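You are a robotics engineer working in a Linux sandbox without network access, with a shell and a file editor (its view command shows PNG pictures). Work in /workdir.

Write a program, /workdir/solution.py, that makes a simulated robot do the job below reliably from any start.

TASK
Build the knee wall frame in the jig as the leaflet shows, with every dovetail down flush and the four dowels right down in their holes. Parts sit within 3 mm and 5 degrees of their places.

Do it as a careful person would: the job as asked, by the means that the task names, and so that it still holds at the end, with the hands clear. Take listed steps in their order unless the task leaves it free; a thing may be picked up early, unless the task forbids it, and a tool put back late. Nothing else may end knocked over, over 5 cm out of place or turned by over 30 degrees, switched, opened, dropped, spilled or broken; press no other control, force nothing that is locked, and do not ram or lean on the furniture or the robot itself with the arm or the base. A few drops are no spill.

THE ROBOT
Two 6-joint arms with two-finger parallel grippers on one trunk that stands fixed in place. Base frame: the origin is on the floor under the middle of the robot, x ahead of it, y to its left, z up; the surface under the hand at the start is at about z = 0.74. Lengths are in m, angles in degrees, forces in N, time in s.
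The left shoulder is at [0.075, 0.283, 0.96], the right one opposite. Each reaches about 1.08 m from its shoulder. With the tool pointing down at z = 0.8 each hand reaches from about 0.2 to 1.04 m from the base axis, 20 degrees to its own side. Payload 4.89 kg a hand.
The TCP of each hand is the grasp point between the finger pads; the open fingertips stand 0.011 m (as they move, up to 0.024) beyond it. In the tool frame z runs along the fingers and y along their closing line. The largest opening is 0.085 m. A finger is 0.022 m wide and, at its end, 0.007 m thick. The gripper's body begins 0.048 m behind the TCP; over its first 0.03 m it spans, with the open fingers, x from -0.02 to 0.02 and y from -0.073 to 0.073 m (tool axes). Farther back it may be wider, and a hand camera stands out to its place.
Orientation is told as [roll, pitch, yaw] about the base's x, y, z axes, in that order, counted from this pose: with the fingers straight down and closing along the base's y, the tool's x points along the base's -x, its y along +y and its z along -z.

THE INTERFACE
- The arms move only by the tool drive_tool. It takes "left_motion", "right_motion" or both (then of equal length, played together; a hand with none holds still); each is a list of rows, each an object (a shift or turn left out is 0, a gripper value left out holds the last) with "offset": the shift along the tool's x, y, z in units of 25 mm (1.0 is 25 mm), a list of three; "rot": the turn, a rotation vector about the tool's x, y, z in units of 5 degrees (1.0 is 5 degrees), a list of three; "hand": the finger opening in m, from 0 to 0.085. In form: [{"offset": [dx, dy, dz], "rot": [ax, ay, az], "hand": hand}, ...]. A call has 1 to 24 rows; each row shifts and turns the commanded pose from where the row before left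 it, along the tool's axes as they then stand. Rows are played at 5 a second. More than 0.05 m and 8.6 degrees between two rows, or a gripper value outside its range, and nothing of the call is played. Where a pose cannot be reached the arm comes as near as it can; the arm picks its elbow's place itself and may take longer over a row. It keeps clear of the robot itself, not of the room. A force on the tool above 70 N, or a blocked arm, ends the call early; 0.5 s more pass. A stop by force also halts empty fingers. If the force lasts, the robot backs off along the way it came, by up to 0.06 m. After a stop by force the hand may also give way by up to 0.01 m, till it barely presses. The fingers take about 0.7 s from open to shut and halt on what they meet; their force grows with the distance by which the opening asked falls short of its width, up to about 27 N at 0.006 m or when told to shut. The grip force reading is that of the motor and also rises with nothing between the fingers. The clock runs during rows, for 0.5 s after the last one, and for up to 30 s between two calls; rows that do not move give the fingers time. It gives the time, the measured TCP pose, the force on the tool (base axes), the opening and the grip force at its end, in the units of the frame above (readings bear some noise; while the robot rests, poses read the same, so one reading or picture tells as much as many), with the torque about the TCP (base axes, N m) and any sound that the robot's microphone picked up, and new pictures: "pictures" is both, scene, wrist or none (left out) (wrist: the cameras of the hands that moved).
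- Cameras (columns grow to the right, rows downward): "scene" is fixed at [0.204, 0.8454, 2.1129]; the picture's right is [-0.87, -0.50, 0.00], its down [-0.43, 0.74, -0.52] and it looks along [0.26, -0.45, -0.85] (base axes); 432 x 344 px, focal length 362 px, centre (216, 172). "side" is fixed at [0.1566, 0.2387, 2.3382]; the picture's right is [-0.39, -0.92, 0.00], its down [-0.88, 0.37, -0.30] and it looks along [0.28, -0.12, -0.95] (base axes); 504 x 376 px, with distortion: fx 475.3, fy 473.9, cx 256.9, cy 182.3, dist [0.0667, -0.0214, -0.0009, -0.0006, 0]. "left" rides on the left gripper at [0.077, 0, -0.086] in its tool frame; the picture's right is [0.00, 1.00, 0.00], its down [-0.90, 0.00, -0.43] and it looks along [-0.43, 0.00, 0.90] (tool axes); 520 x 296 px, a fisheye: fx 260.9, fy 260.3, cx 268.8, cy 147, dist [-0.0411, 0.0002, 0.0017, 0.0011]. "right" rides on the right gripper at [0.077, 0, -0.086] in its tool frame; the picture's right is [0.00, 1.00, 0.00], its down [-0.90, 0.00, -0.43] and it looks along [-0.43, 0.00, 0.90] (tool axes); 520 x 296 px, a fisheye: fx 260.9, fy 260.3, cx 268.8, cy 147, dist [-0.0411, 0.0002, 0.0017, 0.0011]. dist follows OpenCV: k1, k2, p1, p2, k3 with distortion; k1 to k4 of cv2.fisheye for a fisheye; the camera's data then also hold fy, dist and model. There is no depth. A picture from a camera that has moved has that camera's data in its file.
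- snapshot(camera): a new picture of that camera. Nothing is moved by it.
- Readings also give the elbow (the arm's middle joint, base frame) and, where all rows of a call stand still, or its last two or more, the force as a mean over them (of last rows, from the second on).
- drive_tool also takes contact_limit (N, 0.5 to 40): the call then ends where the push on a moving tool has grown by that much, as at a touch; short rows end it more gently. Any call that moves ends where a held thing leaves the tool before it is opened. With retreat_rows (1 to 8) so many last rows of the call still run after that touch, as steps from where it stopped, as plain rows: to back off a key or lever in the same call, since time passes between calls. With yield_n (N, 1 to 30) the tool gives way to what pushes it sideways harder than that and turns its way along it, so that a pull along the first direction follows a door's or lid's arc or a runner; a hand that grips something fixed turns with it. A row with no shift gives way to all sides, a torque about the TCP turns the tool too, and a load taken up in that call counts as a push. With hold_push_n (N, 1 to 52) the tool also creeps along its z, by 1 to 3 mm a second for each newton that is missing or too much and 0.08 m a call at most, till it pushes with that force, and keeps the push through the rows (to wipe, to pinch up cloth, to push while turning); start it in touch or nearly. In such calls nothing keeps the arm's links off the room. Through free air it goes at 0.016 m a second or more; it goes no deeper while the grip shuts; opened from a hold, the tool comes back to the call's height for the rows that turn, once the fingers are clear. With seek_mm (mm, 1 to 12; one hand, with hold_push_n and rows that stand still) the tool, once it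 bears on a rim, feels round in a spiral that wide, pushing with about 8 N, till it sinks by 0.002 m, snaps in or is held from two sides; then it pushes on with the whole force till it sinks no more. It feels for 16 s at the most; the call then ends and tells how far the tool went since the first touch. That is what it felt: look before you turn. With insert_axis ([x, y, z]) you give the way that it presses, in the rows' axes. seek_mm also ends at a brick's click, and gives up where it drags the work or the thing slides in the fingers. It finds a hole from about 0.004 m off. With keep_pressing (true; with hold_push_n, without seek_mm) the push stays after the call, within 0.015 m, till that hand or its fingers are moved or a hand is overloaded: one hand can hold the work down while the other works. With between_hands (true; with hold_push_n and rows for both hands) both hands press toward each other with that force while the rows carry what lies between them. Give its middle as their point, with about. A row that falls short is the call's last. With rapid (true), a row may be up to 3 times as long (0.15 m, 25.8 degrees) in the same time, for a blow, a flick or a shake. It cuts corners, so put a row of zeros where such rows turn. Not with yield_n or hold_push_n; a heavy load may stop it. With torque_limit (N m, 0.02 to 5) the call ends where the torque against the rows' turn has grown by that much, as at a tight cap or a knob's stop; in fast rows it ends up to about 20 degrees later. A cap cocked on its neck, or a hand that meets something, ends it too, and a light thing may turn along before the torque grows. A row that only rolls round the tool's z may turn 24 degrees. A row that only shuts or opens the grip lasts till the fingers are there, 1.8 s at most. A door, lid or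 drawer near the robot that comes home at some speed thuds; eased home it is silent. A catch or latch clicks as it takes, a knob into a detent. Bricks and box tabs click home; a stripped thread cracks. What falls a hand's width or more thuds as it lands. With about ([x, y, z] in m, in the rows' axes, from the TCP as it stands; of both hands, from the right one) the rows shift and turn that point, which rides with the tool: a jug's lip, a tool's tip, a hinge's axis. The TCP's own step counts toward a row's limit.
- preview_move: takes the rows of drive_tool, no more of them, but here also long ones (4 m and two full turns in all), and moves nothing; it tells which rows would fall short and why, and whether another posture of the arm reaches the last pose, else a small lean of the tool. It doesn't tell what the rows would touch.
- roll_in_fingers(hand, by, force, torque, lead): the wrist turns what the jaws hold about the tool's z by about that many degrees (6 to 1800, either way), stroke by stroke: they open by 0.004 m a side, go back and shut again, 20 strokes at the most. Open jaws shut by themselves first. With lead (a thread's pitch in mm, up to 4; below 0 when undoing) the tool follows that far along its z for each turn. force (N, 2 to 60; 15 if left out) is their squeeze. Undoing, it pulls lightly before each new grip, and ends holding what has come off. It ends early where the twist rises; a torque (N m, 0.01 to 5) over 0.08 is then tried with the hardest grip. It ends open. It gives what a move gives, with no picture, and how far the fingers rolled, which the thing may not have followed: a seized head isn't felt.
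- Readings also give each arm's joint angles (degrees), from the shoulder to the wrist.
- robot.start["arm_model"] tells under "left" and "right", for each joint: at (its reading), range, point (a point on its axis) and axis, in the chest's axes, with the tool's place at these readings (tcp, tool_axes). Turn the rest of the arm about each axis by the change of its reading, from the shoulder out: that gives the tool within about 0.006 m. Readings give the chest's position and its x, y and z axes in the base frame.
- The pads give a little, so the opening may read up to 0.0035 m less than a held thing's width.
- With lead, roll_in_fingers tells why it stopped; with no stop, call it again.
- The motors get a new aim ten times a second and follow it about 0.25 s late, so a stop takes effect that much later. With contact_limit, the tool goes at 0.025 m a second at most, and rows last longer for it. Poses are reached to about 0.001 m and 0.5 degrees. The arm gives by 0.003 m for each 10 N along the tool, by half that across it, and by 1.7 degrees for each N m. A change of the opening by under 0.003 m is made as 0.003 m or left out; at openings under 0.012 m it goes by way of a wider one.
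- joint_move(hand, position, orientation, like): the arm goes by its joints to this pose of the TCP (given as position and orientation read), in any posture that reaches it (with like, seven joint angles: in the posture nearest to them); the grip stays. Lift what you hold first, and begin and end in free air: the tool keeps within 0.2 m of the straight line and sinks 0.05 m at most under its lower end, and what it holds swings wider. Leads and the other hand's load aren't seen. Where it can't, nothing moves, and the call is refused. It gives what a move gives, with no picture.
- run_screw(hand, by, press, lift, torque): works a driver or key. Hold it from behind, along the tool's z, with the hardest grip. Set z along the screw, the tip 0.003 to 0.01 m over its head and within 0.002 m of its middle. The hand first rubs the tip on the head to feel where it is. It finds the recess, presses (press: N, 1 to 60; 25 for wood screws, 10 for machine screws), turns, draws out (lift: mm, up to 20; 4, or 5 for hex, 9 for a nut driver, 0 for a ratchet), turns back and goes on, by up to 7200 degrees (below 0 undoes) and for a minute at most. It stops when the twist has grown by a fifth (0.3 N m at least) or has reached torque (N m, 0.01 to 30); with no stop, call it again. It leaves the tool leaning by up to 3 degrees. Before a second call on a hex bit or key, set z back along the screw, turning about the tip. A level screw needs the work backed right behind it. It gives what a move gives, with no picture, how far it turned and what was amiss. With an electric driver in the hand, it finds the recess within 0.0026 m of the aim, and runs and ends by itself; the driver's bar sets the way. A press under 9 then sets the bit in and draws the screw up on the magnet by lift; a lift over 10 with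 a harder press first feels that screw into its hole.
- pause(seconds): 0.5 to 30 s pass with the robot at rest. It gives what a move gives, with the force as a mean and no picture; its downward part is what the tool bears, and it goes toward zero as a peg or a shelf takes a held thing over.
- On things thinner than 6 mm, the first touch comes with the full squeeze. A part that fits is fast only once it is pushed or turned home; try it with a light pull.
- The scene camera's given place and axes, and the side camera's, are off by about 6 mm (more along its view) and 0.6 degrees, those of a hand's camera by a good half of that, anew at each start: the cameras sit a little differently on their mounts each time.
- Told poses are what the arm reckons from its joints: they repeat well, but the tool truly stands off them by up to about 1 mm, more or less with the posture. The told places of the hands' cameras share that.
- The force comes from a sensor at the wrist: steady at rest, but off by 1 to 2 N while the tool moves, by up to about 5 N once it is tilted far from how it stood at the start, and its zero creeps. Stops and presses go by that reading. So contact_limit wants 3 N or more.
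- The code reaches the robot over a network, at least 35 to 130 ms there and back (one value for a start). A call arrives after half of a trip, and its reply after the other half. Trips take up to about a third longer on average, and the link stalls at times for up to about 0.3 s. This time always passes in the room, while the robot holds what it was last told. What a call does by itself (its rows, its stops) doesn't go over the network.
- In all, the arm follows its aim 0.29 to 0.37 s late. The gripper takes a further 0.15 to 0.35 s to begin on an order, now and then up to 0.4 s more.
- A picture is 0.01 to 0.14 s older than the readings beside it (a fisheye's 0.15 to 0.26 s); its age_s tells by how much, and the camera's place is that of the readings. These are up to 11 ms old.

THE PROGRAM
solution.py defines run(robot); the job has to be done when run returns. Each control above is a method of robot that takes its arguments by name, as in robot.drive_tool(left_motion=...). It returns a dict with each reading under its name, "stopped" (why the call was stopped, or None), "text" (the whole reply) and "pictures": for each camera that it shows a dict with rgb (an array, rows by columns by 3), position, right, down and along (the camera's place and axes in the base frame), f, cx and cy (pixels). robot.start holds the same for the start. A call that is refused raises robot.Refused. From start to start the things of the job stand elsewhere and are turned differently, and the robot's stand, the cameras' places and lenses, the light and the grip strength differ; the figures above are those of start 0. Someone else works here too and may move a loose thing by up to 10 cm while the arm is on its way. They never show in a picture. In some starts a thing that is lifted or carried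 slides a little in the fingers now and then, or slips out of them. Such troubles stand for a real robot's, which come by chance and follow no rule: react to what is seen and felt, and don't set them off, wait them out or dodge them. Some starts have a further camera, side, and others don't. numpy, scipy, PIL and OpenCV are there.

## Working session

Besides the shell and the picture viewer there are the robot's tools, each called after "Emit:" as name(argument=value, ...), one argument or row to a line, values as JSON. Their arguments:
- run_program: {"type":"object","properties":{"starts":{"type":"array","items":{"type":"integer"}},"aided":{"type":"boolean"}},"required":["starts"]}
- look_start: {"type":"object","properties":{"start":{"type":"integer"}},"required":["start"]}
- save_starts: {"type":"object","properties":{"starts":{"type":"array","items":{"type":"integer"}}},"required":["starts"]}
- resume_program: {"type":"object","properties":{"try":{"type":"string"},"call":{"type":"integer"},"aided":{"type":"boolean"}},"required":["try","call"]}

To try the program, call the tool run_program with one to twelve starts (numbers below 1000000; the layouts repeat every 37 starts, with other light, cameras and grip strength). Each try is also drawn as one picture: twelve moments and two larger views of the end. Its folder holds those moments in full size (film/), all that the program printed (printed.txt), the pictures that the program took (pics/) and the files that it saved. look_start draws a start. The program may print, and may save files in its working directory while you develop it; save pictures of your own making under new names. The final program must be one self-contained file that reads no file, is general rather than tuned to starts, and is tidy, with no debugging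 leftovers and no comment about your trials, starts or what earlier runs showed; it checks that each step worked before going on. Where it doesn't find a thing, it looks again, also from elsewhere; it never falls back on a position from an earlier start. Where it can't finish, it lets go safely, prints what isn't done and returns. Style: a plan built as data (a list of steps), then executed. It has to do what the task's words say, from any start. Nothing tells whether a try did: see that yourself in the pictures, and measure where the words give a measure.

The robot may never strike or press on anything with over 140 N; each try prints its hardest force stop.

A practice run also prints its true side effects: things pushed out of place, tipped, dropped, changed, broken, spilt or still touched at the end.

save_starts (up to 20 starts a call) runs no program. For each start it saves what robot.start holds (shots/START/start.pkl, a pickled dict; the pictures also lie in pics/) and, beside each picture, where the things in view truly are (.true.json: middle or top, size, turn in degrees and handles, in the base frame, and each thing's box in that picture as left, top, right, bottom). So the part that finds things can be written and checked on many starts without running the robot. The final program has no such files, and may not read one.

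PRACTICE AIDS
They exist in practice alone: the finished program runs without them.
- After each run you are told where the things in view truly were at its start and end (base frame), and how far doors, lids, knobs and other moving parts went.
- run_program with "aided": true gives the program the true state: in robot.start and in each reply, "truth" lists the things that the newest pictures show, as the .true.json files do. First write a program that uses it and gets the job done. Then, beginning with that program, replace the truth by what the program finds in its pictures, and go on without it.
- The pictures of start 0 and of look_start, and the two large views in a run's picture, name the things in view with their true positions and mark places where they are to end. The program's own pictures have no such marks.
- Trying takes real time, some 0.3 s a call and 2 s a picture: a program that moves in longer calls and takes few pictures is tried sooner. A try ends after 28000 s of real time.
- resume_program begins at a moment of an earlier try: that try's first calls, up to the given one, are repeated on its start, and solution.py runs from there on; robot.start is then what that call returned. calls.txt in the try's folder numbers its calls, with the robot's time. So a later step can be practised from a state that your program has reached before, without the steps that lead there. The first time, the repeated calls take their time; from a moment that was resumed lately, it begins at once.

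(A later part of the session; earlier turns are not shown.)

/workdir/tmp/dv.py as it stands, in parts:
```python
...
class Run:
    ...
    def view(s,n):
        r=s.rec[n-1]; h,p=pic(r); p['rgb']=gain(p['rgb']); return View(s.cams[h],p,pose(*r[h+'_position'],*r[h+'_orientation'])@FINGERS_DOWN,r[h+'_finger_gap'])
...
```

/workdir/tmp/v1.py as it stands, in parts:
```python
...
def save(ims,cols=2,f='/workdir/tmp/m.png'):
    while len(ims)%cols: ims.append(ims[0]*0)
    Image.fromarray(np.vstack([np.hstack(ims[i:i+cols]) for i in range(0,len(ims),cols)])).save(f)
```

```bash
cd /workdir; head -c 29000 src/d_job.py
```

```text
# ---------------------------------------------------------------- planning

@dataclass(eq=False)
class Route:
    """How to bring a part to a place. The seat is the carried shape's pose there."""
    cost: float
    arm: Arm
    part: Thing
    hold: Hold
    seat: np.ndarray = None
    grip: np.ndarray = None
    origin: np.ndarray = None
    setbacks: int = 0

    @property
    def shape(self):
        return self.hold.carried or self.part.shape

    @property
    def grasp(self):
        return self.part.pose @ self.hold.tool

    @property
    def held(self):
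        """Where the part is now."""
        return self.arm.tool @ self.grip

    def tool_for(self, matrix):
        return matrix @ inverse(self.grip)


def awkwardness(tool):
    """Least when the hand's camera is on the robot's side."""
    return abs(wrap(heading(tool) + 180)) / 40


class Bench:
    """What is known to be on the table, and the ways to move it."""

    def __init__(self, arms):
        self.arms, self.jig, self.leaflet, self.bounds = arms, None, None, None
        self.loose, self.placed, self.tried = [], [], Counter()

    def things(self, without=None):
        return [self.jig, self.leaflet] + self.placed + [part for part in self.loose if part is not without]

    def seat(self, step):
        rise = DOWEL_LENGTH - HOLE_DEPTH if step.shape is DOWEL else 0
        return self.jig.pose @ pose(step.x, step.y, rise, yaw=step.yaw)

    def lift(self, route, matrix):
        """How far the part has to rise from this pose to pass over all the others."""
        tops = [footprint(other)[:, 2].max() for other in self.loose if other is not route.part]
        clearance = 0.04 if route.shape.kind is DOWEL else 0.022
        return max(tops + [FRAME_TOP]) + clearance - apply(matrix, bulk(route.shape))[:, 2].min()

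    def clears_leaflet(self, tool, points):
        return not self.leaflet or Obstacles([self.leaflet]).distances(apply(tool, points)).min() > 0.008

    def has_room(self, tool, hold, obstacles):
        """Whether the open hand can come to this pose along its fingers."""
        points = hand_points(hold.opening)
        return (all(obstacles.room(backed_off(tool, back), points) > hold.margin for back in (0, 0.02, 0.05))
                and self.clears_leaflet(tool, points))

    @staticmethod
    def lifted(arm, grasp, lift):
        """Straight above the grasp, or as little nearer to the robot as its reach demands."""
        inward = unit((arm.pivots[0] - grasp[:3, 3]) * (1, 1, 0))
        goals = [pose(*inward * nearer) @ raised(grasp, lift) for nearer in (0, 0.015, 0.03)]
        return next((goal for goal in goals if arm.reaches(goal)), goals[-1])

    def takes(self, part, holds):
        """Yields the ways in which an arm can take the part up, the plainest first."""
        obstacles, routes = Obstacles(self.things(without=part)), []
        for arm, hold in product(self.arms, holds):
            grasp = part.pose @ hold.tool
            stretch = np.linalg.norm(backed_off(grasp, HAND_LENGTH)[:3, 3] - arm.pivots[0])
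            if stretch < 0.97:
                routes.append(Route(hold.cost + self.tried[arm, hold] + 20 * stretch + awkwardness(grasp), arm, part, hold))
        for route in sorted(routes, key=lambda route: route.cost):
            arm, grasp = route.arm, route.grasp
            if self.has_room(grasp, route.hold, obstacles) and arm.reaches(grasp, backed_off(grasp, LOOK_BACK)):
                lift = self.lift(route, grasp @ route.hold.grip)
                if arm.reaches(raised(grasp, 0.02), self.lifted(arm, grasp, lift)):
                    yield route

    def ending_at(self, route, seats):
        """The route with the handiest of these seats that its arm can set the part in, or None."""
        obstacles, tool_in_part = Obstacles(self.things(without=route.part)), inverse(route.hold.grip)
        for seat in sorted(seats, key=lambda seat: awkwardness(seat @ tool_in_part)):
            tool = seat @ tool_in_part
            above = raised(tool, self.lift(route, seat))
            if (self.has_room(tool, route.hold, obstacles) and self.can_pass(route.arm, above)
                    and route.arm.reaches(tool, backed_off(tool, LOOK_BACK))):
                haul = np.linalg.norm(seat[:2, 3] - route.part.pose[:2, 3])
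                swing = abs(wrap(heading(tool) - heading(route.grasp)))
                return Route(route.cost + 20 * haul + swing / 30, route.arm, route.part, route.hold, seat)
        return None

    def way_round(self, route, start):
        """Poses for a dowel that lead round the frame, since it could not be got out of the cells.

        The last is just outside the frame, next to the seat.
        """
        def side(point):
            return 0 if point[0] > 0 and abs(point[1]) < 0.27 else np.sign(point[1])

        above = inverse(self.jig.pose) @ raised(route.seat, self.lift(route, route.seat))
        start, end = apply(inverse(self.jig.pose), start), above[:3, 3]
        places = [(0.25, 0.29 * side(point)) for point in (start, end) if side(point) and side(start) != side(end)]
        places.append((end[0], side(end) * max(abs(end[1]), 0.29)) if side(end) else (max(end[0], 0.25), end[1]))
        return [self.jig.pose @ compose(above[:3, :3], (x, y, end[2])) for x, y in places]

    def can_pass(self, arm, tool):
        return self.clears_leaflet(tool, PALM_POINTS) and arm.reaches(tool)

    def route(self, part, step):
        """The best way to set this part, or None."""
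        holds = part.shape.holds
        if part.shape is LYING_DOWEL:
            holds = part.shape.slanted_holds if level_under(part) else []
        seats = [self.seat(step) @ pose(yaw=turn) for turn in step.shape.symmetries]
        routes = filter(None, (self.ending_at(route, seats) for route in islice(self.takes(part, holds), 150)))
        first = None
        for route in routes:
            first = first or route
            way = self.way_round(route, part.pose[:3, 3]) if step.shape is DOWEL else []
            if all(self.can_pass(route.arm, matrix @ inverse(route.hold.grip)) for matrix in way):
                return route
        return first and replace(first, cost=first.cost + 50)

    def on_table(self, points):
        return np.all((points[:, :2] > self.bounds[0]) & (points[:, :2] < self.bounds[1]))

    def has_floor(self, part):
        """Whether the part lies flat, with free floor beside it to roll it over on and take it again."""
        shape, level = part.shape, level_under(part)
        if level is None:
            return False
        near = -shape.width / 2 - (shape.height if isinstance(shape, Toppled) else 0)
        floor = box_points((-shape.length / 2, near, -shape.height), (shape.length / 2, shape.width / 2, -shape.height), 0.015)
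        around, under = apply(part.pose, floor), apply(part.pose, floor * (0.6, 1, 1))
        if not self.on_table(around):
            return False
        if level == BOARD and Obstacles([self.jig]).distances(under - (0, 0, 0.006)).max() > 0:
            return False
        return Obstacles(self.things(without=part), 0.024).distances(around + (0, 0, 0.006)).min() > 0

    def rolling(self, part):
        """A way to roll a toppled timber over where it lies, or None."""
        if not (isinstance(part.shape, Toppled) and self.has_floor(part)):
            return None
        obstacles = Obstacles(self.things(without=part), 0.008)
        for route in self.takes(part, part.shape.fingertip_holds):
            tools = rolled(route.grasp, part)[::4]
            tools += [backed_off(tools[-1], 0.07), raised(backed_off(tools[-1], 0.07), 0.1)]
            points = hand_points(part.shape.width)
            if all(obstacles.room(tool, points) > 0.0005 for tool in tools) and route.arm.reaches(*tools):
                return route
        return None

    def supposing(self, part, matrix):
        """The bench and the part as they would be with the part at another pose."""
        bench, moved = copy(self), replace(part, pose=matrix)
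        bench.loose = [moved if other is part else other for other in self.loose]
        return bench, moved

    def way_aside(self, part, step):
        """A route to a free place, at which the part can be set upright or be taken to its seat."""
        toppled, takes = isinstance(part.shape, Toppled), list(islice(self.takes(part, part.shape.holds), 8))
        places = box_points((0.4, self.bounds[0][1]), (0.8, self.bounds[1][1]), 0.025) if takes else []
        wish = part.pose[:2, 3] if toppled else self.seat(step)[:2, 3]
        places = sorted(places, key=lambda place: np.linalg.norm(place - wish))
        for (x, y), level, yaw in product(places, (TABLE, BOARD)[:1 + toppled], range(0, 360, 15)):
            bench, moved = self.supposing(part, pose(x, y, level + part.shape.height, yaw=yaw))
            if bench.rolling(moved) if toppled else bench.has_floor(moved):
                route = next(filter(None, (self.ending_at(take, [moved.pose]) for take in takes)), None)
                if route and (toppled or bench.route(moved, step)):
                    return route
        return None

    def way_out(self, part):
        """A route on which a hemmed-in part is dragged or pushed to where there is room to take it."""
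        shape, obstacles = part.shape, Obstacles(self.things(without=part))
        roomy = [hold for hold in shape.holds if hold.cost < 60]
        routes = [route for holds in (shape.end_holds, shape.pushes) for route in islice(self.takes(part, holds), 8)]
        for holds, route in product((roomy, shape.end_holds or shape.holds), routes):
            for move in slides(part, route.hold):
                bench, moved = self.supposing(part, part.pose @ move)
                stages = [part.pose @ twisted(share * twist_between(np.eye(4), move)) for share in (0.25, 0.5, 0.75, 1)]
                points = np.vstack([apply(stage, bulk(shape, 0.004)) for stage in stages])
                tools = [stage @ route.hold.tool for stage in stages]
                if (self.on_table(points) and obstacles.distances(points).min() > 0 and route.arm.reaches(tools[-1])
                        and all(self.has_room(tool, route.hold, obstacles) for tool in tools)
                        and any(bench.takes(moved, holds))):
                    return replace(route, seat=moved.pose)
        return None


def slides(part, hold):
    """Moves of a part in its own frame: lengthwise, and for a timber with the end at the hand swung aside."""
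    end, length = np.sign(hold.tool[0, 3]), part.shape.length
    if part.shape is LYING_DOWEL:
        return [pose(-end * push) for push in (0.02, 0.035, 0.05, 0.075, 0.1, 0.13, 0.16)]
    if hold.span:
        ways = [(pull, side * swing) for pull in (0, 0.04, 0.08, 0.16) for swing in (0.03, 0.055, 0) for side in (1, -1)]
    else:
        ways = [(-push, side * 0.35 * push) for push in (0.04, 0.07, 0.11) for side in (1, -1, 0)]
    return [pose(end * (pull - length / 2), yaw=np.degrees(swing / length)) @ pose(end * length / 2)
            for pull, swing in ways if pull or swing]


def rolled(tool, part):
    """The tool's poses as it rolls the part over its lower edge on the -y side."""
    edge = part.pose @ pose(0, -part.shape.width / 2, -part.shape.height)
    return [edge @ pose(roll=angle) @ inverse(edge) @ tool for angle in np.linspace(0, ROLL_ANGLE, 13)]


def centred(grip):
    """The pads centre a held thing and square it up; it keeps its shift along them and its tilt."""
    across = grip[:3, np.abs(grip[1, :3]).argmax()]
    turn = np.degrees(np.cross(across, (0, np.sign(across[1]), 0)))
    return compose(twisted(np.r_[0, 0, 0, turn])[:3, :3] @ grip[:3, :3], grip[:3, 3] * (1, 0, 1))


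def is_seated(shape, matrix, seat):
    ends = np.array([(k * shape.length / 2, 0, 0) for k in (1, -1)])
    error = np.abs(apply(matrix, ends) - apply(seat, ends)).max(axis=0)
    return error[:2].max() < 0.004 and error[2] < 0.003


# ---------------------------------------------------------------- the job

class Builder:
    def __init__(self, robot, plan):
        reply = dict(robot.start)
        self.arms = [Arm(robot, name, reply) for name in ("right", "left")]
        self.bench, self.todo, self.carrying = Bench(self.arms), list(plan), None
        self.leads, self.searches = [], 0

    # Getting about

    def travel(self, arm, goal, opening=None):
        """Goes straight to the goal, or by way of places nearer to the robot if the leaflet or the reach demands."""
        points, route = hand_points(WIDE_OPEN), self.carrying
        if route and route.arm is arm:
            points = np.vstack([points, apply(route.grip, bulk(route.shape))])
        else:
            arm.rise()
        for limit in (2, 0.85, 0.78, 0.7, 0.62, 0.54):
            goals = [pose(x=limit - tool[0, 3]) @ tool for tool in (arm.tool, goal) if tool[0, 3] > limit] + [goal]
            path = arm.path(goals, 0.04)[1:-1]
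            if all(self.bench.clears_leaflet(tool, points) for tool in path) and arm.reaches(*path):
                break
        arm.move(*goals, stride=0.03 if route else 0.04, opening=opening)

    def park(self, arm):
        goal = pose(0.35, 0.62 * arm.side, 1.1) @ FINGERS_DOWN
        if np.linalg.norm(arm.tool[:3, 3] - goal[:3, 3]) > 0.03:
            self.travel(arm, goal)

    def use(self, arm):
        for other in self.arms:
            if other is not arm:
                self.park(other)
        return arm

    def arm_for(self, site):
        return self.arms[int(site[1] > 0)]

    def look_from(self, arm, tool):
        self.travel(self.use(arm), tool, WIDE_OPEN)
        return arm.look()

    # Finding things

    def sweep(self, arm):
        """Pictures of the jig and of the arm's own side of the table."""
        side, middle = arm.side, 0.05 + 0.45 * arm.side
        stations = [(0.55, 0.05 + 0.1 * side, 1.24, 0, 20), (0.72, middle - 0.16 * side, 1.2, 0, 0),
                    (0.72, middle + 0.1 * side, 1.2, 0, 5), (0.65, middle - 0.05 * side, 1.15, 0, 20),
                    (0.45, middle + 0.18 * side, 1.22, 0, 15), (0.42, middle - 0.1 * side, 1.22, 0, 20),
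                    (0.62, middle - 0.05 * side, 1.15, 90 * side, 15)]
        views = [self.look_from(arm, camera_at(*station)) for station in stations]
        arm.camera.grey = table_grey(views)
        return views

    def study_jig(self, arm):
        """Close pictures of the stops from opposite sides, which show up the camera's mounting error."""
        views = []
        for x, yaws in ((-0.181, (90, -90)), (0.181, (-90, 90))):
            x, y, _ = apply(self.bench.jig.pose, (x, 0.19 * arm.side, 0))
            views += [self.look_from(arm, camera_at(x, y - 0.077 * np.sign(yaw), 1.0, yaw, 5)) for yaw in yaws]
        return views

    def survey(self):
        bench, views = self.bench, []
        bench.jig = None
        for arm in self.arms:
            views += self.sweep(arm)
            bench.jig = bench.jig or find_jig(views)
            if bench.jig:
                views += self.study_jig(arm)
        if not bench.jig:
            raise Setback("the jig is not to be seen")
        fit(views, [bench.jig], (12, 8, 8, 6, 4, 3, 2), calibrate=True)
        grid = Grid((0.72, 0.03), (0.5, 0.87))
        timbers = find_timbers(views, grid, [step.shape for step in self.todo if step.shape is not DOWEL], [])
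        fit(views, [bench.jig] + timbers, (4, 3, 2, 2, 2), calibrate=True)
        if min(bench.jig.support) < 0.6:
            raise Setback("the jig does not look as it should")
        bench.loose = timbers + find_racked_dowels(views, grid, timbers)
        bench.leaflet = find_leaflet(views, bench.jig)
        covered = np.vstack([apply(bench.jig.pose, JIG.points)] + [footprint(part) for part in bench.loose])
        bench.bounds = covered[:, :2].min(axis=0), covered[:, :2].max(axis=0)

    def missing(self):
        return Counter(step.shape for step in self.todo) - Counter(part.shape.kind for part in self.bench.loose)

    def missing_timbers(self):
        return [shape for shape in self.missing().elements() if shape is not DOWEL]

    def stations(self, arm, site, height, yaws):
        """Tool poses round a spot from which the camera looks at it."""
        for yaw in yaws:
            tools = (pose(site[0] - nearer, site[1], height, yaw=yaw) @ pose(-0.04) @ FINGERS_DOWN
                     for nearer in np.arange(0, 0.3, 0.04))
            yield from islice((tool for tool in tools if arm.reaches(tool)
                               and self.bench.clears_leaflet(tool, hand_points(WIDE_OPEN))), 1)

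    def inspect(self, site):
        """Looks at a spot from all round for what is missing; returns spots that need a closer look."""
        bench, arm = self.bench, self.arm_for(site)
        turn = 25 * self.searches
        height = 0.96 if set(self.missing()) == {DOWEL} else 1.02
        views = [self.look_from(arm, tool) for tool in self.stations(arm, site, height, range(turn - 150, 151, 50))]
        if len(views) < 2:
            return []
        for part in [part for part in bench.loose if np.linalg.norm(part.pose[:2, 3] - site[:2]) < 0.2]:
            if not self.still_there(views, part):
                bench.loose.remove(part)
        grid, unknown = Grid(site[:2], (0.3, 0.3)), []
        if self.missing_timbers():
            bench.loose += find_timbers(views, grid, self.missing_timbers(), bench.loose + bench.placed)
        if self.missing_timbers():
            strays, unknown = find_strays(views, grid, self.missing_timbers(), bench.things())
            bench.loose += [levelled(views, stray) for stray in strays]
        if self.missing()[DOWEL]:
            bench.loose += find_racked_dowels(views, grid, bench.loose + bench.placed)
        if self.missing()[DOWEL]:
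            dowels = find_fallen_dowels(views, Grid(site[:2], (0.27, 0.27), 0.003), bench.things())
            bench.loose += dowels[:self.missing()[DOWEL]]
        return [spot for spot in unknown if np.linalg.norm((spot - site)[:2]) > 0.06]

    def still_there(self, views, part):
        """Brings the part's pose up to date, unless it is gone. Its edges are weaker among other wood."""
        seen = Thing(part.shape, part.pose)
        views = open_views(views, seen, Obstacles(self.bench.things(without=part)))
        if not views:
            return True
        fit(views, [seen], (8, 6, 4, 3, 2, 2))
        needed = (0.65, 0.65) if level_under(part) == TABLE and part.shape.kind is not DOWEL else (0.45, 0.3)
        if np.any(seen.support < np.array(needed)):
            return False
        part.pose = seen.pose
        return True

    def track_down(self, step):
        """Follows up where things went astray, then the rest of the table if the step's part is missing."""
        leads, self.leads = self.leads, []
        last = leads[-1] if leads else self.bench.jig.pose[:3, 3]
        everywhere = apply(self.bench.jig.pose, list(product((-0.08, 0.22), (-0.52, -0.18, 0.18, 0.52), (0,))))
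        everywhere = sorted(everywhere, key=lambda site: np.linalg.norm(site - last))
        for site in leads + everywhere * (self.searches < SEARCHES):
            if self.missing()[step.shape] or (self.missing() and any(site is lead for lead in leads)):
                for spot in self.inspect(site)[:2]:
                    if self.missing()[step.shape]:
                        self.inspect(spot)
        self.searches += bool(self.missing()[step.shape])

    # Handling a part

    def reach_for(self, route):
        """Brings the fingers to the part, after a last look at it."""
        arm, part, hold = self.use(route.arm), route.part, route.hold
        self.bench.tried[arm, hold] += 20
        self.travel(arm, backed_off(route.grasp, LOOK_BACK), hold.opening)
        if not self.still_there([arm.look()], part):
            self.lose(part, part.pose[:3, 3])
            raise Setback(f"the {part.shape.name} is no longer where it was")
        arm.settle(backed_off(route.grasp, 0.045))
        if arm.feel(route.grasp, force=8 if hold.margin > 0 else 15, stride=0.005):
            self.lose(part, part.pose[:3, 3])
            raise Setback(f"the fingers met something on the way to the {part.shape.name}")

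    def grasp(self, route):
        arm, part, hold = route.arm, route.part, route.hold
        self.reach_for(route)
        arm.set_fingers(0)
        self.carrying, route.origin = route, route.grasp @ hold.grip
        route.grip = centred(inverse(arm.tool) @ route.origin)
        self.check_hold()
        if route.shape.kind is not DOWEL and not self.measure_grip(arm.look(), route.shape):
            self.release()
            raise Setback(f"the {part.shape.name} is not in the fingers as it should be")

    def lose(self, part, site):
        self.bench.loose.remove(part)
        self.leads.append(site)

    def holds_part(self):
        return abs(self.carrying.arm.reading("finger_gap") - self.carrying.hold.span) < 0.004

    def check_hold(self):
        if not self.holds_part():
            raise Setback(f"the {self.carrying.shape.name} is not in the fingers")

    def measure_grip(self, view, shape):
        """Finds how the part sits in the fingers, and tells whether it could be made out."""
        route = self.carrying
        self.check_hold()
        held = find_held(view, shape, route.grip)
        if held:
            route.grip = centred(inverse(view.tool) @ held.pose)
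        return bool(held)

    def lift(self):
        route = self.carrying
        start, lift = route.arm.tool, self.bench.lift(route, route.held)
        if lift > 0.005:
            route.arm.move(raised(start, min(lift, 0.03)), stride=0.01)
            self.check_hold()
            route.arm.move(self.bench.lifted(route.arm, start, lift), stride=0.02)
        self.check_hold()

    def bring(self):
        """Carries the part to its seat and lowers it in; tells whether it went right down."""
        route, arm, shape = self.carrying, self.carrying.arm, self.carrying.shape
        self.lift()
        above = raised(route.seat, self.bench.lift(route, route.seat))
        way = self.bench.way_round(route, route.held[:3, 3]) if shape.kind is DOWEL else []
        way = [tool for tool in map(route.tool_for, way) if self.bench.can_pass(arm, tool)]
        for tool in way or [route.tool_for(above)]:
            self.travel(arm, tool)
        view = arm.look()
        self.measure_grip(view, shape)
        if shape is DOWEL and route.seat is not route.origin:
            route.seat = find_hole(view, route.seat)
        clear = {DOWEL: HOLE_DEPTH, PLATE: 0.025}.get(shape, HEIGHT) + 0.009
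        arm.settle(route.tool_for(raised(route.seat, min(clear, above[2, 3] - route.seat[2, 3]))))
        self.lower()
        self.measure_grip(arm.look(), SET_DOWEL if shape is DOWEL else shape)
        if shape is DOWEL:
            return route.held[2, 3] - route.seat[2, 3] < HOLE_DEPTH - 0.015
        return is_seated(shape, route.held, route.seat)

    def lower(self):
        """Lowers the part until it goes no further; a brush in passing does not count."""
        route, arm = self.carrying, self.carrying.arm
        goal = route.tool_for(raised(route.seat, -route.shape.sink))
        for _ in range(5):
            before = arm.tool[2, 3]
            touched = arm.feel(goal, force=route.shape.push)
            self.check_hold()
            if not touched or arm.tool[2, 3] > before - 0.001 or arm.tool[2, 3] < goal[2, 3] + 0.006:
                return

    def release(self):
        """Lets go and draws back. The part then counts as astray until it has been seen."""
        route, self.carrying = self.carrying, None
        self.lose(route.part, route.held[:3, 3])
        route.arm.set_fingers(route.hold.opening)
        route.arm.move(backed_off(route.arm.tool, 0.04), backed_off(route.arm.tool, LOOK_BACK), stride=0.02)

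    def put_back(self):
        self.carrying.seat = self.carrying.origin
        self.bring()
        self.release()

    # Setting things right

    def roll_over(self, route):
        """Rolls a toppled timber over its edge, past the point of balance, and eases it down."""
        arm, shape = route.arm, route.shape
        self.grasp(route)
        tools = rolled(arm.tool, route.part)
        arm.move(*(raised(tool, 0.002) for tool in tools), stride=0.01)
        arm.feel(raised(tools[-1], -0.002), force=4, stride=0.0005)
        self.carrying = None
        self.lose(route.part, arm.tool[:3, 3])
        arm.set_fingers(shape.width + 0.004)
        arm.move(backed_off(arm.tool, 0.07), stride=0.004)
        arm.move(raised(arm.tool, 0.1))

    def slide(self, route):
        """Drags or pushes a part along the surface that it lies on."""
        arm, part = route.arm, route.part
        move = inverse(part.pose) @ route.seat
        self.reach_for(route)
        self.lose(part, route.seat[:3, 3])
        arm.set_fingers(0)
        start = raised(arm.tool, 0.002 * bool(route.hold.span))
        arm.feel(start, part.pose @ move @ inverse(part.pose) @ start, force=15, stride=0.005)
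        arm.set_fingers(route.hold.opening)
        arm.move(backed_off(arm.tool, 0.06), stride=0.01)

    def move_aside(self, route):
        self.grasp(route)
        self.bring()
        self.release()

    def sort_out(self, part):
        """Makes one move toward having the part upright and free."""
        bench, step = self.bench, next(step for step in self.todo if step.shape is part.shape.kind)
        if route := bench.rolling(part):
            self.roll_over(route)
        elif route := bench.way_aside(part, step):
            self.move_aside(route)
        elif not isinstance(part.shape, Dowel) and (route := bench.way_out(part)):
            self.slide(route)
        else:
            self.lose(part, part.pose[:3, 3])
            raise Setback(f"there is no way to take the {part.shape.name} from where it lies")

    def choose(self, step, parts):
        """The route for this step, such that the part's twin can still be set as well."""
        twins = [other for other in self.todo if other is not step and other.shape is step.shape]
        routes = [route for route in (self.bench.route(part, step) for part in parts) if route]
        if len(routes) == 2 and len(twins) == 1:
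            for route in routes:
                rest = self.bench.route(parts[route.part is parts[0]], twins[0])
                route.cost += rest.cost if rest else 1000
        return min(routes, key=lambda route: route.cost, default=None)

    def prepare(self, step):
        """Deals with what has fallen or shifted, and returns the step's route; None if its part is in already."""
        bench, seats = self.bench, [self.bench.seat(step) @ pose(yaw=turn) for turn in step.shape.symmetries]
        if step.shape is DOWEL and self.leads and self.dowel_is_home(self.arm_for(seats[0][:3, 3]), seats[0]):
            return None
        for _ in range(ATTEMPTS):
            self.track_down(step)
            parts = [part for part in bench.loose if part.shape.kind is step.shape]
            if not parts:
                raise Setback(f"no {step.shape.name} is to be seen")
            for part, seat in product(parts, seats):
                if part.shape is step.shape and is_seated(part.shape, part.pose, seat):
                    bench.loose.remove(part)
                    return None
            stray = max(filter(is_astray, bench.loose), key=lambda part: part.pose[2, 3], default=None)
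            if stray and stray.shape is not step.shape:
                self.sort_out(stray)
            elif route := self.choose(step, [stray] if stray else parts):
                return route
            else:
                self.sort_out(stray or parts[0])
        raise Setback(f"the {step.shape.name} cannot be got ready")

    # The steps

    def dowel_rise(self, arm, seat):
        """How far the dowel in this hole stands proud of its place; None if none is seen there."""
        tools = self.stations(arm, seat[:3, 3], seat[2, 3] + 0.09, sorted(range(-120, 121, 30), key=abs))
        nearest = min(tools, key=lambda tool: round(np.linalg.norm((tool @ pose(-0.04) - seat)[:2, 3]), 2))
        views, dowel = [self.look_from(arm, nearest)], Thing(SET_DOWEL, seat, (0.001, 0.001, 0.004) + (1e-5,) * 3)
        scan(views, dowel, [raised(seat, rise) for rise in np.arange(-0.002, HOLE_DEPTH, 0.001)], 0.0012)
        fit(views, [dowel], (3, 2, 2))
        return dowel.pose[2, 3] - seat[2, 3] if min(dowel.support) > 0.5 else None

    def press_down(self, arm, top):
        """Presses on the top of a set dowel with the shut fingertips."""
        tools = [backed_off(compose((top @ hold.tool)[:3, :3], top[:3, 3]), fingertip_reach(0)) for hold in DOWEL.holds]
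        tools = [tool for tool in tools if self.bench.clears_leaflet(tool, PALM_POINTS) and arm.reaches(raised(tool, 0.05))]
        tool = min(tools, key=lambda tool: awkwardness(to
```

```bash
cd /workdir; tail -c +29001 src/d_job.py; cat src/devtail.py src/harness.py; cat mk.sh hk.sh
```

```text
ol) + 300 * tool[2, 2])
        self.travel(arm, raised(tool, 0.05), 0)
        arm.settle(raised(tool, 0.01))
        arm.feel(raised(tool, -HOLE_DEPTH), force=18)
        arm.move(raised(arm.tool, 0.05))

    def dowel_is_home(self, arm, seat):
        """Looks whether a dowel is right down in this hole, and presses it home if it stands proud."""
        rise = self.dowel_rise(arm, seat)
        if rise is not None and rise > 0.002:
            self.press_down(arm, raised(seat, rise))
            rise = self.dowel_rise(arm, seat)
        return rise is not None and rise < 0.004

    def confirm(self, route):
        """Checks the part that has just been let go."""
        if route.shape is DOWEL:
            in_place = self.dowel_is_home(route.arm, route.seat)
        else:
            seen = Thing(route.shape, route.seat, (0.001, 0.001, 0.005, 0.3, 1, 0.5))
            fit([route.arm.look()], [seen], (4, 3, 2, 2))
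            in_place = seen.support[0] > 0.8 and abs(seen.pose[2, 3] - route.seat[2, 3]) < 0.004
        if not in_place:
            raise Setback(f"the {route.shape.name} is not seen in its place")
        self.leads.pop()

    def set_part(self, step):
        if not self.carrying:
            route = self.prepare(step)
            if route is None:
                return
            self.grasp(route)
        route = self.carrying
        if not self.bring():
            raise Setback(f"the {step.shape.name} did not go right down")
        self.release()
        self.confirm(route)

    def recover(self, step):
        """Notes where a part slipped out; a part still held gets one more try, then a fresh grasp."""
        route = self.carrying
        if not route:
            return
        route.arm.set_fingers(0)
        route.setbacks += 1
        if not self.holds_part():
            self.carrying = None
            self.lose(route.part, route.arm.tool[:3, 3])
            route.arm.set_fingers(route.hold.opening)
        elif route.setbacks > 4:
            self.release()
        elif route.setbacks > 2 or route.shape is not step.shape or not self.is_bound_for(route, step):
            self.put_back()

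    def is_bound_for(self, route, step):
        return route.seat is not None and np.linalg.norm((route.seat - self.bench.seat(step))[:3, 3]) < 0.005

    def attempt(self, step):
        self.bench.tried.clear()
        self.searches = 0
        for _ in range(ATTEMPTS):
            if succeeds(self.set_part, step):
                return True
            while self.carrying and not succeeds(self.recover, step):
                pass
            if self.searches > SEARCHES:
                break
        return False

    def build(self):
        if any(succeeds(self.survey) for _ in range(3)):
            while self.todo and self.attempt(self.todo[0]):
                step = self.todo.pop(0)
                self.bench.placed.append(Thing(step.shape, self.bench.seat(step)))
        if self.carrying and not succeeds(self.put_back) and self.carrying:
            succeeds(self.release)
        for arm in self.arms:
            succeeds(self.park, arm)


def succeeds(action, *arguments):
    try:
        action(*arguments)
        return True
    except Setback as setback:
        print(f"Setback: {setback}.")
        return False


def is_astray(part):
    """Whether it is a timber that does not stand upright on the table."""
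    return isinstance(part.shape, Toppled) or (isinstance(part.shape, Timber) and level_under(part) != TABLE)


def camera_at(x, y, z, yaw, tilt):
    """The tool pose that has the hand's camera at this place."""
    return pose(x, y, z, pitch=tilt, yaw=yaw) @ FINGERS_DOWN @ pose(-0.077, 0, 0.086)


def run(robot):
    builder = Builder(robot, build_plan())
    builder.build()
    for step in builder.todo:
        print(f"Not done: {step}.")
    if not builder.todo:
        print("The frame is built and dowelled.")


# ======== development logging
import pickle as _pk, time as _tm, traceback as _tb, builtins as _bi
_LOG, _REC = [], []
def _log(*a): _LOG.append(' '.join(str(x) for x in a))
def _f(v, k=1000, n=1): return '[' + ' '.join(f'{x*k:.{n}f}' for x in np.ravel(v)) + ']'
def _p(m): return _f(m[:3, 3]) + _f(Rotation.from_matrix(m[:3, :3]).as_euler('xyz', degrees=True), 1)
class _Proxy:
    def __init__(s, r): s.r, s.start, s.Refused, s.n = r, r.start, r.Refused, 0
    def __getattr__(s, name):
        def call(**kw):
            s.n += 1
            try: R = getattr(s.r, name)(**kw)
            except s.Refused as e:
                _REC.append(str(e)); _log(f'#{s.n} REFUSED', e); raise
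            c = dict(R); c['pictures'] = {k: {a: b for a, b in v.items() if a != 'rgb'} for k, v in (R.get('pictures') or {}).items()}; _REC.append(c)
            h = 'left' if 'left_motion' in kw else 'right'
            o = {k: v for k, v in kw.items() if 'motion' not in k}
            if 'pictures' in o: _log(f'#{s.n} pic {h}', [(t['name'][:5], t['centre'], t['yaw'], t['tilt']) for t in R.get('truth', []) if np.linalg.norm(np.subtract(t['centre'], R[h + '_position'])[:2]) < 0.06] or '')
            else: _log(f'#{s.n} {h[0]} t{R["t"]:.0f} n{len(kw.get(h + "_motion", []))}', _f(R[h + '_position']), _f(R[h + '_orientation'], 1), 'F' + _f(R[h + '_contact_force'], 1), 'T' + _f(R[h + '_wrist_torque'], 1, 2), f'g{R[h + "_finger_gap"]*1000:.1f}', o or '', R['stopped'] or '')
            return R
        return call
_fit = fit
_quiet = [0]
def fit(views, things, *a, **k):
    P = [t.pose for t in things]; _fit(views, things, *a, **k)
    if k.get('calibrate'): _log('   calib', _p(things[0].pose), _f(things[0].support, 1, 2), [_f(twist_between(np.eye(4), c.mount) * [1e3, 1e3, 1e3, 1, 1, 1], 1, 2) for c in dict.fromkeys(v.camera for v in views)])
    elif not _quiet[0]:
        for t, p in zip(things, P):
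            _log('   fit', 'held' if k.get('held') else '', getattr(t.shape, 'name', type(t.shape).__name__), 'moved', _f(twist_between(p, t.pose) * [1e3, 1e3, 1e3, 1, 1, 1], 1, 2), 'sup', _f(t.support, 1, 2), _p(t.pose), ('tool ' + _p(inverse(views[0].tool) @ t.pose)) if k.get('held') else '')
def _wrap(cls, name, before=None, after=None):
    old = getattr(cls, name)
    def new(s, *a, **k):
        if before: before(s, *a)
        r = old(s, *a, **k)
        if after: after(s, r, *a)
        return r
    setattr(cls, name, new)
def _q(n): _quiet[0] += n
def _n(t): return t.shape.name[:5] + ('' if not isinstance(t.shape, Toppled) else '/side' if t.shape.width > 0.05 else '/down') + ('/lying' if t.shape is LYING_DOWEL else '')
def _stock(s): _log('   stock', '; '.join(_n(t) + _p(t.pose) + _f(t.support, 1, 2) for t in s.bench.loose))
_wrap(Builder, 'survey', lambda s, *a: _q(1), lambda s, r, *a: (_q(-1), _stock(s)))
_seen = []
def _insp(s, r, site):
    _q(-1); _log('   found', '; '.join(_n(t) + _p(t.pose) + _f(t.support, 1, 2) for t in s.bench.loose if t not in _seen), 'unknown', _f(r), 'missing', [k.name for k in s.missing().elements()])
    T = {(t['name'][:10], tuple(t['centre']), t['yaw'], t['tilt']) for R in _REC[-14:] if isinstance(R, dict) for t in R.get('truth', []) if np.linalg.norm(np.subtract(t['centre'], site)[:2]) < 0.3 and (t['tilt'] > 1 or not 0.77 < t['centre'][2] < 0.81)}
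    if T: _log('   truth', T)
def _insp0(s, site): _q(1); _seen[:] = s.bench.loose; _log('   SITE', _f(site))
_wrap(Builder, 'inspect', _insp0, _insp)
_wrap(Builder, 'set_part', lambda s, st: _log('==', st))
_wrap(Builder, 'roll_over', lambda s, st: _log('   ROLL'))
_wrap(Builder, 'move_aside', lambda s, st: _log('   ASIDE'))
_wrap(Builder, 'slide', lambda s, st: _log('   SLIDE'))
_wrap(Builder, 'reach_for', lambda s, r: _log('   route', _n(r.part), r.arm.name, 'cost', round(r.cost), 'open', round(r.hold.opening, 3), 'grip', _p(r.hold.grip), 'grasp', _p(r.grasp @ FINGERS_DOWN), 'seat', _p(r.seat) if r.seat is not None else ''))
def print(*a): _log('!!', *a); _bi.print(*[str(x)[:150] for x in a])
_run = run
def run(robot):
    t0 = _tm.process_time()
    try: _run(_Proxy(robot))
    except BaseException: _log(_tb.format_exc()); _bi.print(_tb.format_exc()[-600:])
    finally:
        _log('cpu', round(_tm.process_time() - t0))
        open('log.txt', 'w').write('\n'.join(_LOG) + '\n')
        st = dict(robot.start); st['pictures'] = {}
        _pk.dump((st, _REC), open('rec.pkl', 'wb'))

# ---- dev harness: forced drops
_H = dict(rows=None, n=0)
_rng = None
_drive0 = Arm._drive
def _drive(s, rows, **o):
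    if _H['rows'] is not None and not o and 'offset' in rows[0]:
        if _H['rows'] < len(rows):
            k = _H['rows']; _H['rows'] = None; rows = [dict(r) for r in rows[:k + 4]]
            spin = _rng.normal(size=3) * (0.4, 0.3, 0.0)
            for r in rows[max(k - 1, 0):k + 2]:
                v = np.add(r['rot'], spin); r['rot'] = (v * min(1, 1.7 / (np.linalg.norm(v) + 1e-9))).tolist()
            rows[max(k - 1, 0)]['hand'] = min(s.reading('finger_gap') + 0.02, 0.085)
            _drive0(s, rows); _drive0(s, [{'hand': 0}, {}, {}]); _log('   FORCED DROP'); return 'forced'
        _H['rows'] -= len(rows)
    return _drive0(s, rows, **o)
Arm._drive = _drive
_bring0 = Builder.bring
_dropped = Counter()
def _bring(s):
    global _rng
    if _rng is None: _rng = np.random.default_rng(int(abs(s.bench.jig.pose[:2, 3].sum()) * 1e7) + SEED)
    st = s.todo[0]; r = s.carrying
    if _dropped[st] < REPEAT and s.is_bound_for(r, st) and not r.setbacks:
        _dropped[st] += 1
        if _rng.random() < CHANCE.get(st.shape, CHANCE.get(None, 0)):
            way = [r.held] + (s.bench.way_round(r, r.held[:3, 3]) if st.shape is DOWEL else []) + [r.seat]
            d = np.linalg.norm(np.diff([m[:2, 3] for m in way], axis=0), axis=1).sum()
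            _H['rows'] = int(_rng.integers(7, 11) if _rng.random() < 0.35 else _rng.integers(11, 13 + d / 0.03))
    try: return _bring0(s)
    finally: _H['rows'] = None
Builder.bring = _bring
def _attempt(s, step, old=Builder.attempt):
    ok = old(s, step)
    if not ok: _log('!! GAVE UP'); _bi.print('GAVE UP', step)
    return ok
Builder.attempt = _attempt
ATTEMPTS, SEARCHES, REPEAT = 5, 1, 1
def print(*a):
    _log('!!', *a)
    if 'forced' not in str(a[0]) and 'Not done' not in str(a[0]) and _H.get('last') != a[0]: _bi.print(*[str(x)[:110] for x in a])
    _H['last'] = a[0]
_sort0 = Builder.sort_out
def _sort(s, part):
    try: return _sort0(s, part)
    except Setback as e:
        if 'no way' in str(e):
            _H['n'] += 1
            if _H['n'] > 1: s.searches = 9
        raise
Builder.sort_out = _sort
#!/bin/bash
cd /workdir; cat src/a_geo.py src/b_vis.py src/c_arm.py src/d_job.py > main.py
if [ "$1" = final ]; then cp main.py solution.py; else cat main.py src/devtail.py > solution.py; fi
python3 -m py_compile solution.py && wc -l main.py
#!/bin/bash
cd /workdir; ./mk.sh; cat src/harness.py >> solution.py; echo "SEED = $1; CHANCE = $2" >> solution.py
```

```bash
cd /workdir; cat tmp/w1.py; cat tmp/dv.py; cat tmp/v1.py; cat tmp/ed.py; cat tmp/ev.sh; ls runs
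```

```text
exec(open('/workdir/tmp/v1.py').read())
np.set_printoptions(precision=2,suppress=True,linewidth=200)
SH={'wall ':PLATE,'end s':END_STUD,'jamb ':JAMB_STUD,'noggi':NOGGING,'hatch':HATCH_RAIL,'jack ':JACK_STUD}
TN={'wall ':'wall','end s':'end stud','jamb ':'jamb','noggi':'nogging','hatch':'hatch','jack ':'jack'}
def cases(run):
    R=Run(run); plan=build_plan(); seen=set()
    for blk in R.log.split('\n== ')[1:]:
        head=blk.split('\n')[0]
        if head in seen or 'dowel' in head: continue
        seen.add(head); k=[str(s) for s in plan].index(head)
        m=re.search(r'route (.....) (\w+) cost.*grip (\S.*?\]\[.*?\]) grasp (\S.*?\]\[.*?\]) seat (.*)',blk)
        ns=[int(x) for x in re.findall(r'#(\d+) pic',blk)]
        if not m or 'SITE' in blk or len(ns)<3 or 'no longer' in blk: continue
        fits=re.findall(r'fit (?:held)? .*? sup \[.*?\] (\[.*?\]\[.*?\])',blk)
        yield R,k,plan,m.group(1),m.group(2),P(m.group(5)),P(fits[0]),ns
def locate(view,things,hide):
    eye=view.pose[:3,3]
    class S:
        def __init__(s,t): s.t=t; s.colour=t.shape.colour; s.contrast=t.shape.contrast
        def edges(s,e):
            E=s.t.shape.edges(e); p=apply(s.t.pose,E.points); k=~Obstacles([o for o in hide+things if o is not s.t and (o in hide or s.t.shape is JIG)]).hide(eye,p) & (np.linalg.norm(p[:,:2]-hide[0].pose[:2,3],axis=1)<RAD)
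            return Edges(*(a[k] for a in (E.points,E.along,E.outward,E.weight,E.crosswise))) if k.sum() else Edges(*(a[:1] for a in (E.points,E.along,E.outward,E.weight*0,E.crosswise)))
    T=[Thing(S(t),t.pose,(1e-6,)*6 if t.shape is JIG else PLAY) for t in things]
    cam=Camera(view.camera.mount.copy(),view.camera.grey); v=View(cam,view.lens,view.tool,0.038)
    fit2([v],T,(4,3,2,2),calibrate=True); return v,T
import inspect
src=open('/workdir/main.py').read(); i=src.index('def fit(views'); j=src.index('def scan(')
exec(src[i:j].replace('def fit(','def fit2(').replace('(0.004, 0.004, 0.007) + (0.5,) * 3','MOUNT'))
RAD=0.25; PLAY=(3e-4,3e-4,1e-6,1e-6,1e-6,0.05); MOUNT=(0.001,)*3+(0.1,)*3
out=[]
for run in sys.argv[1:]:
    for R,k,plan,name,arm,seat,part,ns in cases(run):
        sh=SH[name]; v1,v2=R.view(ns[1]),R.view(ns[2])
        h1=find_held(v1,sh,centred(inverse(v1.tool)@part))
        if not h1: continue
        lev=Thing(sh,pose(*h1.pose[:2,3],TABLE+HEIGHT,yaw=heading(h1.pose)),(0.003,0.003,1e-6,1e-6,1e-6,0.3)); fit([v1],[lev],(3,2,2),held=True)
        bias=inverse(h1.pose)@lev.pose; g1=centred(inverse(v1.tool)@h1.pose)
        h2=find_held(v2,sh,g1)
        if not h2: continue
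        placed=[Thing(s.shape,R.jig@pose(s.x,s.y,yaw=s.yaw)) for s in plan[:k]]
        v3,T=locate(v2,[Thing(JIG,R.jig)]+placed,[h2]); p3=v3.pose@inverse(v2.pose)@h2.pose
        tr=min([t for t in R.rec[ns[2]-1]['truth'] if TN[name] in t['name']],key=lambda t:np.linalg.norm(np.subtract(t['centre'],h2.pose[:3,3])))
        jt=np.round(R.jig[:2,3]/0.025)*0.025
        truerot=(v2.tool@inverse(v1.tool)@lev.pose)[:3,:3]
        if abs(np.degrees(np.arccos(truerot[2,2]))-tr['tilt'])>1.3: continue
        tb=np.array(tr['centre'])+truerot@(0,0,-HEIGHT/2); tb[:2]+=R.jig[:2,3]-jt
        e=[(apply(p,(0,0,-HEIGHT))-tb)@seat[:3,:3] for p in (h2.pose,h2.pose@bias,p3,p3@bias)]
        out.append((run,name,arm,*np.ravel(e)*1e3,twist_between(np.eye(4),bias)[4]))
    for arm in ('left','right'):
        a=np.array([o[3:] for o in out if o[0]==run and o[2]==arm])
        if len(a): print(run,arm,len(a),'x rms',np.sqrt((a[:,0:12:3]**2).mean(0)),'max',np.abs(a[:,0:12:3]).max(0),'y rms',np.sqrt((a[:,1:12:3]**2).mean(0)),flush=True)
for n in list(SH)+[None]:
    a=np.array([o[3:] for o in out if n in (None,o[1])]); print(n,len(a),'x rms',np.sqrt((a[:,0:12:3]**2).mean(0)),'max',np.abs(a[:,0:12:3]).max(0),'y',np.sqrt((a[:,1:12:3]**2).mean(0)),'z',np.sqrt((a[:,2:12:3]**2).mean(0)),'pitchbias',a[:,12].std().round(2))
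import sys; sys.path.insert(0,'/workdir/tmp')
exec(open('/workdir/main.py').read())
from rp import *
import os
GAIN=float(os.environ.get('GAIN',1))
def gain(im):
    return im if GAIN==1 else np.clip(im*GAIN+np.random.default_rng(0).normal(size=im.shape)*(2 if GAIN<1 else 0),0,255).astype(np.uint8)
class Run:
    def __init__(s,run):
        s.st,s.rec=load(run); s.log=open(f'/workdir/runs/{run}/log.txt').read()
        L=[l for l in s.log.split('\n') if 'calib' in l][-1]
        s.cams={h:Camera(twisted(np.array(m.split(),float)*[1e-3,1e-3,1e-3,1,1,1]),np.ones(3)) for h,m in zip(('right','left'),re.findall(r"'\[(.*?)\]'",L))}
        j=re.findall(r"\[(.*?)\]",L); s.jig=pose(*np.array(j[0].split(),float)/1e3,*np.array(j[1].split(),float))
        s.n=[k+1 for k,r in enumerate(s.rec) if isinstance(r,dict) and r['pictures']]
        g=[l for l in s.log.split('\n') if l.startswith('   grey')]
        for k,(h,c) in enumerate(s.cams.items()): c.grey=np.array(eval(g[0][8:])[k]) if g else table_grey([s.view(n) for n in s.n if h in s.rec[n-1]['pictures']][:7] if 0 else [s.view(n) for n in [n for n in s.n if h in s.rec[n-1]['pictures']][:7]])
    def view(s,n):
        r=s.rec[n-1]; h,p=pic(r); p['rgb']=gain(p['rgb']); return View(s.cams[h],p,pose(*r[h+'_position'],*r[h+'_orientation'])@FINGERS_DOWN,r[h+'_finger_gap'])
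    def site(s,i):
        L=s.log.split('SITE')[i+1].split('DROP')[0]
        return [s.view(int(x)) for x in re.findall(r'#(\d+) pic',L)]
def rect(v,P,hx,hy,res=0.00025):
    g=Grid((0,0),(hx,hy),res); pts=apply(P,g.at(0)).astype(np.float32)
    px=v.project(apply(inverse(v.pose),pts)); im=cv2.remap(v.rgb,px,None,cv2.INTER_CUBIC)
    for k in range(-20,21):
        c=int(round((k*0.01+hx)/res)); r=int(round((k*0.01+hy)/res))
        if 0<=c<im.shape[1]: im[:6,c]=(255,0,0); im[-6:,c]=(255,0,0)
        if 0<=r<im.shape[0]: im[r,:6]=(255,0,0); im[r,-6:]=(255,0,0)
    return im[::-1]
import sys; sys.path.insert(0,'/workdir/tmp')
exec(open('/workdir/tmp/dv.py').read())
def overlay(v,things,S=3,crop=None):
    im=cv2.resize(v.rgb,None,fx=S,fy=S,interpolation=cv2.INTER_CUBIC)
    for t,c in zip(things,[(255,0,0),(0,255,0),(0,0,255),(255,0,255)]*5):
        rel=inverse(v.pose)@t.pose; e=t.shape.edges(inverse(rel)[:3,3])
        for p in v.project(apply(rel,e.points)):
            cv2.circle(im,(int((p[0]+0.5)*S),int((p[1]+0.5)*S)),1,c,-1)
    if crop: im=im[crop[1]*S:crop[3]*S,crop[0]*S:crop[2]*S]
    return im
def P(s):
    a=np.array(re.findall(r'-?\d+\.?\d*',s),float); return pose(*a[:3]/1e3,*a[3:6])
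def save(ims,cols=2,f='/workdir/tmp/m.png'):
    while len(ims)%cols: ims.append(ims[0]*0)
    Image.fromarray(np.vstack([np.hstack(ims[i:i+cols]) for i in range(0,len(ims),cols)])).save(f)
class F:
    def __init__(s,n): s.p=f'/workdir/src/{n}.py'; s.s=open(s.p).read()
    def rep(s,a,b,n=1):
        assert s.s.count(a)==n,(s.s.count(a),a)
        s.s=s.s.replace(a,b); s.save()
    def between(s,a,b,new):
        assert s.s.count(a)==1,a
        i=s.s.index(a); j=s.s.index(b,i); s.s=s.s[:i]+new+s.s[j:]; s.save()
    def save(s): open(s.p,'w').write(s.s)
G,V,A,J,D=F('a_geo'),F('b_vis'),F('c_arm'),F('d_job'),F('devtail')
#!/bin/bash
# events of a run, from the n-th "==" line on
grep -E "^==|route|SITE|found|truth|ROLL|ASIDE|SLIDE|FORCED|^!!|Traceback|Error" /workdir/runs/$1/log.txt | awk -v pat="$2" '$0 ~ pat {on=1} on' | sed 's/-0\.0\b/0/g; s/\b0\.0\b/0/g; s/grip \[[^]]*\]\[[^]]*\] //' | cut -c1-${3:-190}
003_start6
004_start0
005_start0
006_start10
006_start14
006_start16
006_start17
006_start24
006_start29
006_start3
006_start33
006_start34
006_start36
006_start4
006_start6
007_start0
007_start3
007_start6
008_start1
008_start10
008_start11
008_start12
008_start13
008_start14
008_start2
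008_start4
008_start5
008_start7
008_start8
008_start9
009_start4
010_start11
010_start14
010_start7
010_start8
011_start11
011_start7
011_start8
012_start15
012_start18
012_start19
012_start20
012_start21
012_start22
012_start23
012_start25
014_start20
015_start20
016_start13
016_start14
016_start2
016_start22
016_start24
016_start26
016_start27
016_start30
016_start5
016_start6
```

```bash
cd /workdir; cat > tmp/y1.py <<'EOF'
exec(open('/workdir/tmp/v1.py').read())
R=Run('016_start13'); R2=Run('016_start26')
ims=[cv2.resize(v.rgb[:, 110:430],None,fx=1.6,fy=1.6,interpolation=cv2.INTER_CUBIC) for v in [R.view(n) for n in (250,254,261,266)]+[R2.view(n) for n in (295,301)]]
save(ims,3)
EOF
python3 tmp/y1.py; tmp/ev.sh 016_start13 "jack stud at .\+0.13" 170 | head -40
```

```text
== jack stud at (+0.135, +0.000) in the jig
   route jack  left cost 54 open 0.049 grasp [931.7 568.2 791.0][0 0 49.6] seat [759.6 -0.5 815.0][0 0 0]
!! Setback: the jack stud did not go right down.
== jack stud at (+0.135, +0.000) in the jig
!! Setback: the jack stud did not go right down.
== jack stud at (+0.135, +0.000) in the jig
!! Setback: the jack stud did not go right down.
== jack stud at (+0.135, +0.000) in the jig
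   SITE [931.0 568.8 805.3]
   found jack /down[928.6 564.3 796.7][0.5 34.5 -131.3][0.73 0.73] unknown [] missing []
   truth {('jack stud', (0.941, 0.579, 0.778), 49.0, 57)}
   ASIDE
   route jack /down left cost 24 open 0.049 grasp [933.2 569.3 786.8][-0.5 -34.5 48.7] seat [800.0 567.8 803.0][0 0 0]
!! Setback: the jack stud is no longer where it was.
== jack stud at (+0.135, +0.000) in the jig
   SITE [928.6 564.3 796.7]
   found jack /down[928.5 564.5 796.4][-1.4 -33.4 49.2][0.79 0.73] unknown [] missing []
   truth {('jack stud', (0.941, 0.579, 0.778), 49.0, 57)}
   ASIDE
   route jack /down left cost 21 open 0.049 grasp [933.1 569.3 786.4][-1.4 -33.4 49.2] seat [800.0 567.8 803.0][0 0 0]
   SITE [798.9 567.9 807.0]
   found  unknown [615.8 275.2 835.9 632.5 310.0 860.4] missing ['jack stud']
   truth {('jack stud', (0.805, 0.567, 0.781), 0, 90)}
   SITE [615.8 275.2 835.9]
   found  unknown [] missing ['jack stud']
   SITE [632.5 310.0 860.4]
   found  unknown [583.7 67.5 781.3] missing ['jack stud']
   SITE [845.4 519.5 814.9]
   found jack [682.1 275.2 843.0][20.8 28.9 -46.7][0.46 0.48] unknown [] missing []
   truth {('jack stud', (0.805, 0.567, 0.781), 0, 90)}
   route jack  left cost 27 open 0.049 grasp [681.5 282.1 833.2][-20.8 -28.9 133.3] seat [759.6 -0.5 815.0][0 0 180.0]
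!! Setback: the jack stud is no longer where it was.
!! GAVE UP
!! Not done: jack stud at (+0.135, +0.000) in the jig.
!! Not done: jack stud at (-0.135, +0.000) in the jig.
!! Not done: dowel at (-0.189, -0.161) in the jig.
!! Not done: dowel at (+0.189, -0.161) in the jig.
!! Not done: dowel at (+0.189, +0.161) in the jig.
!! Not done: dowel at (-0.189, +0.161) in the jig.awk: warning: escape sequence `\+' treated as plain `+'
```

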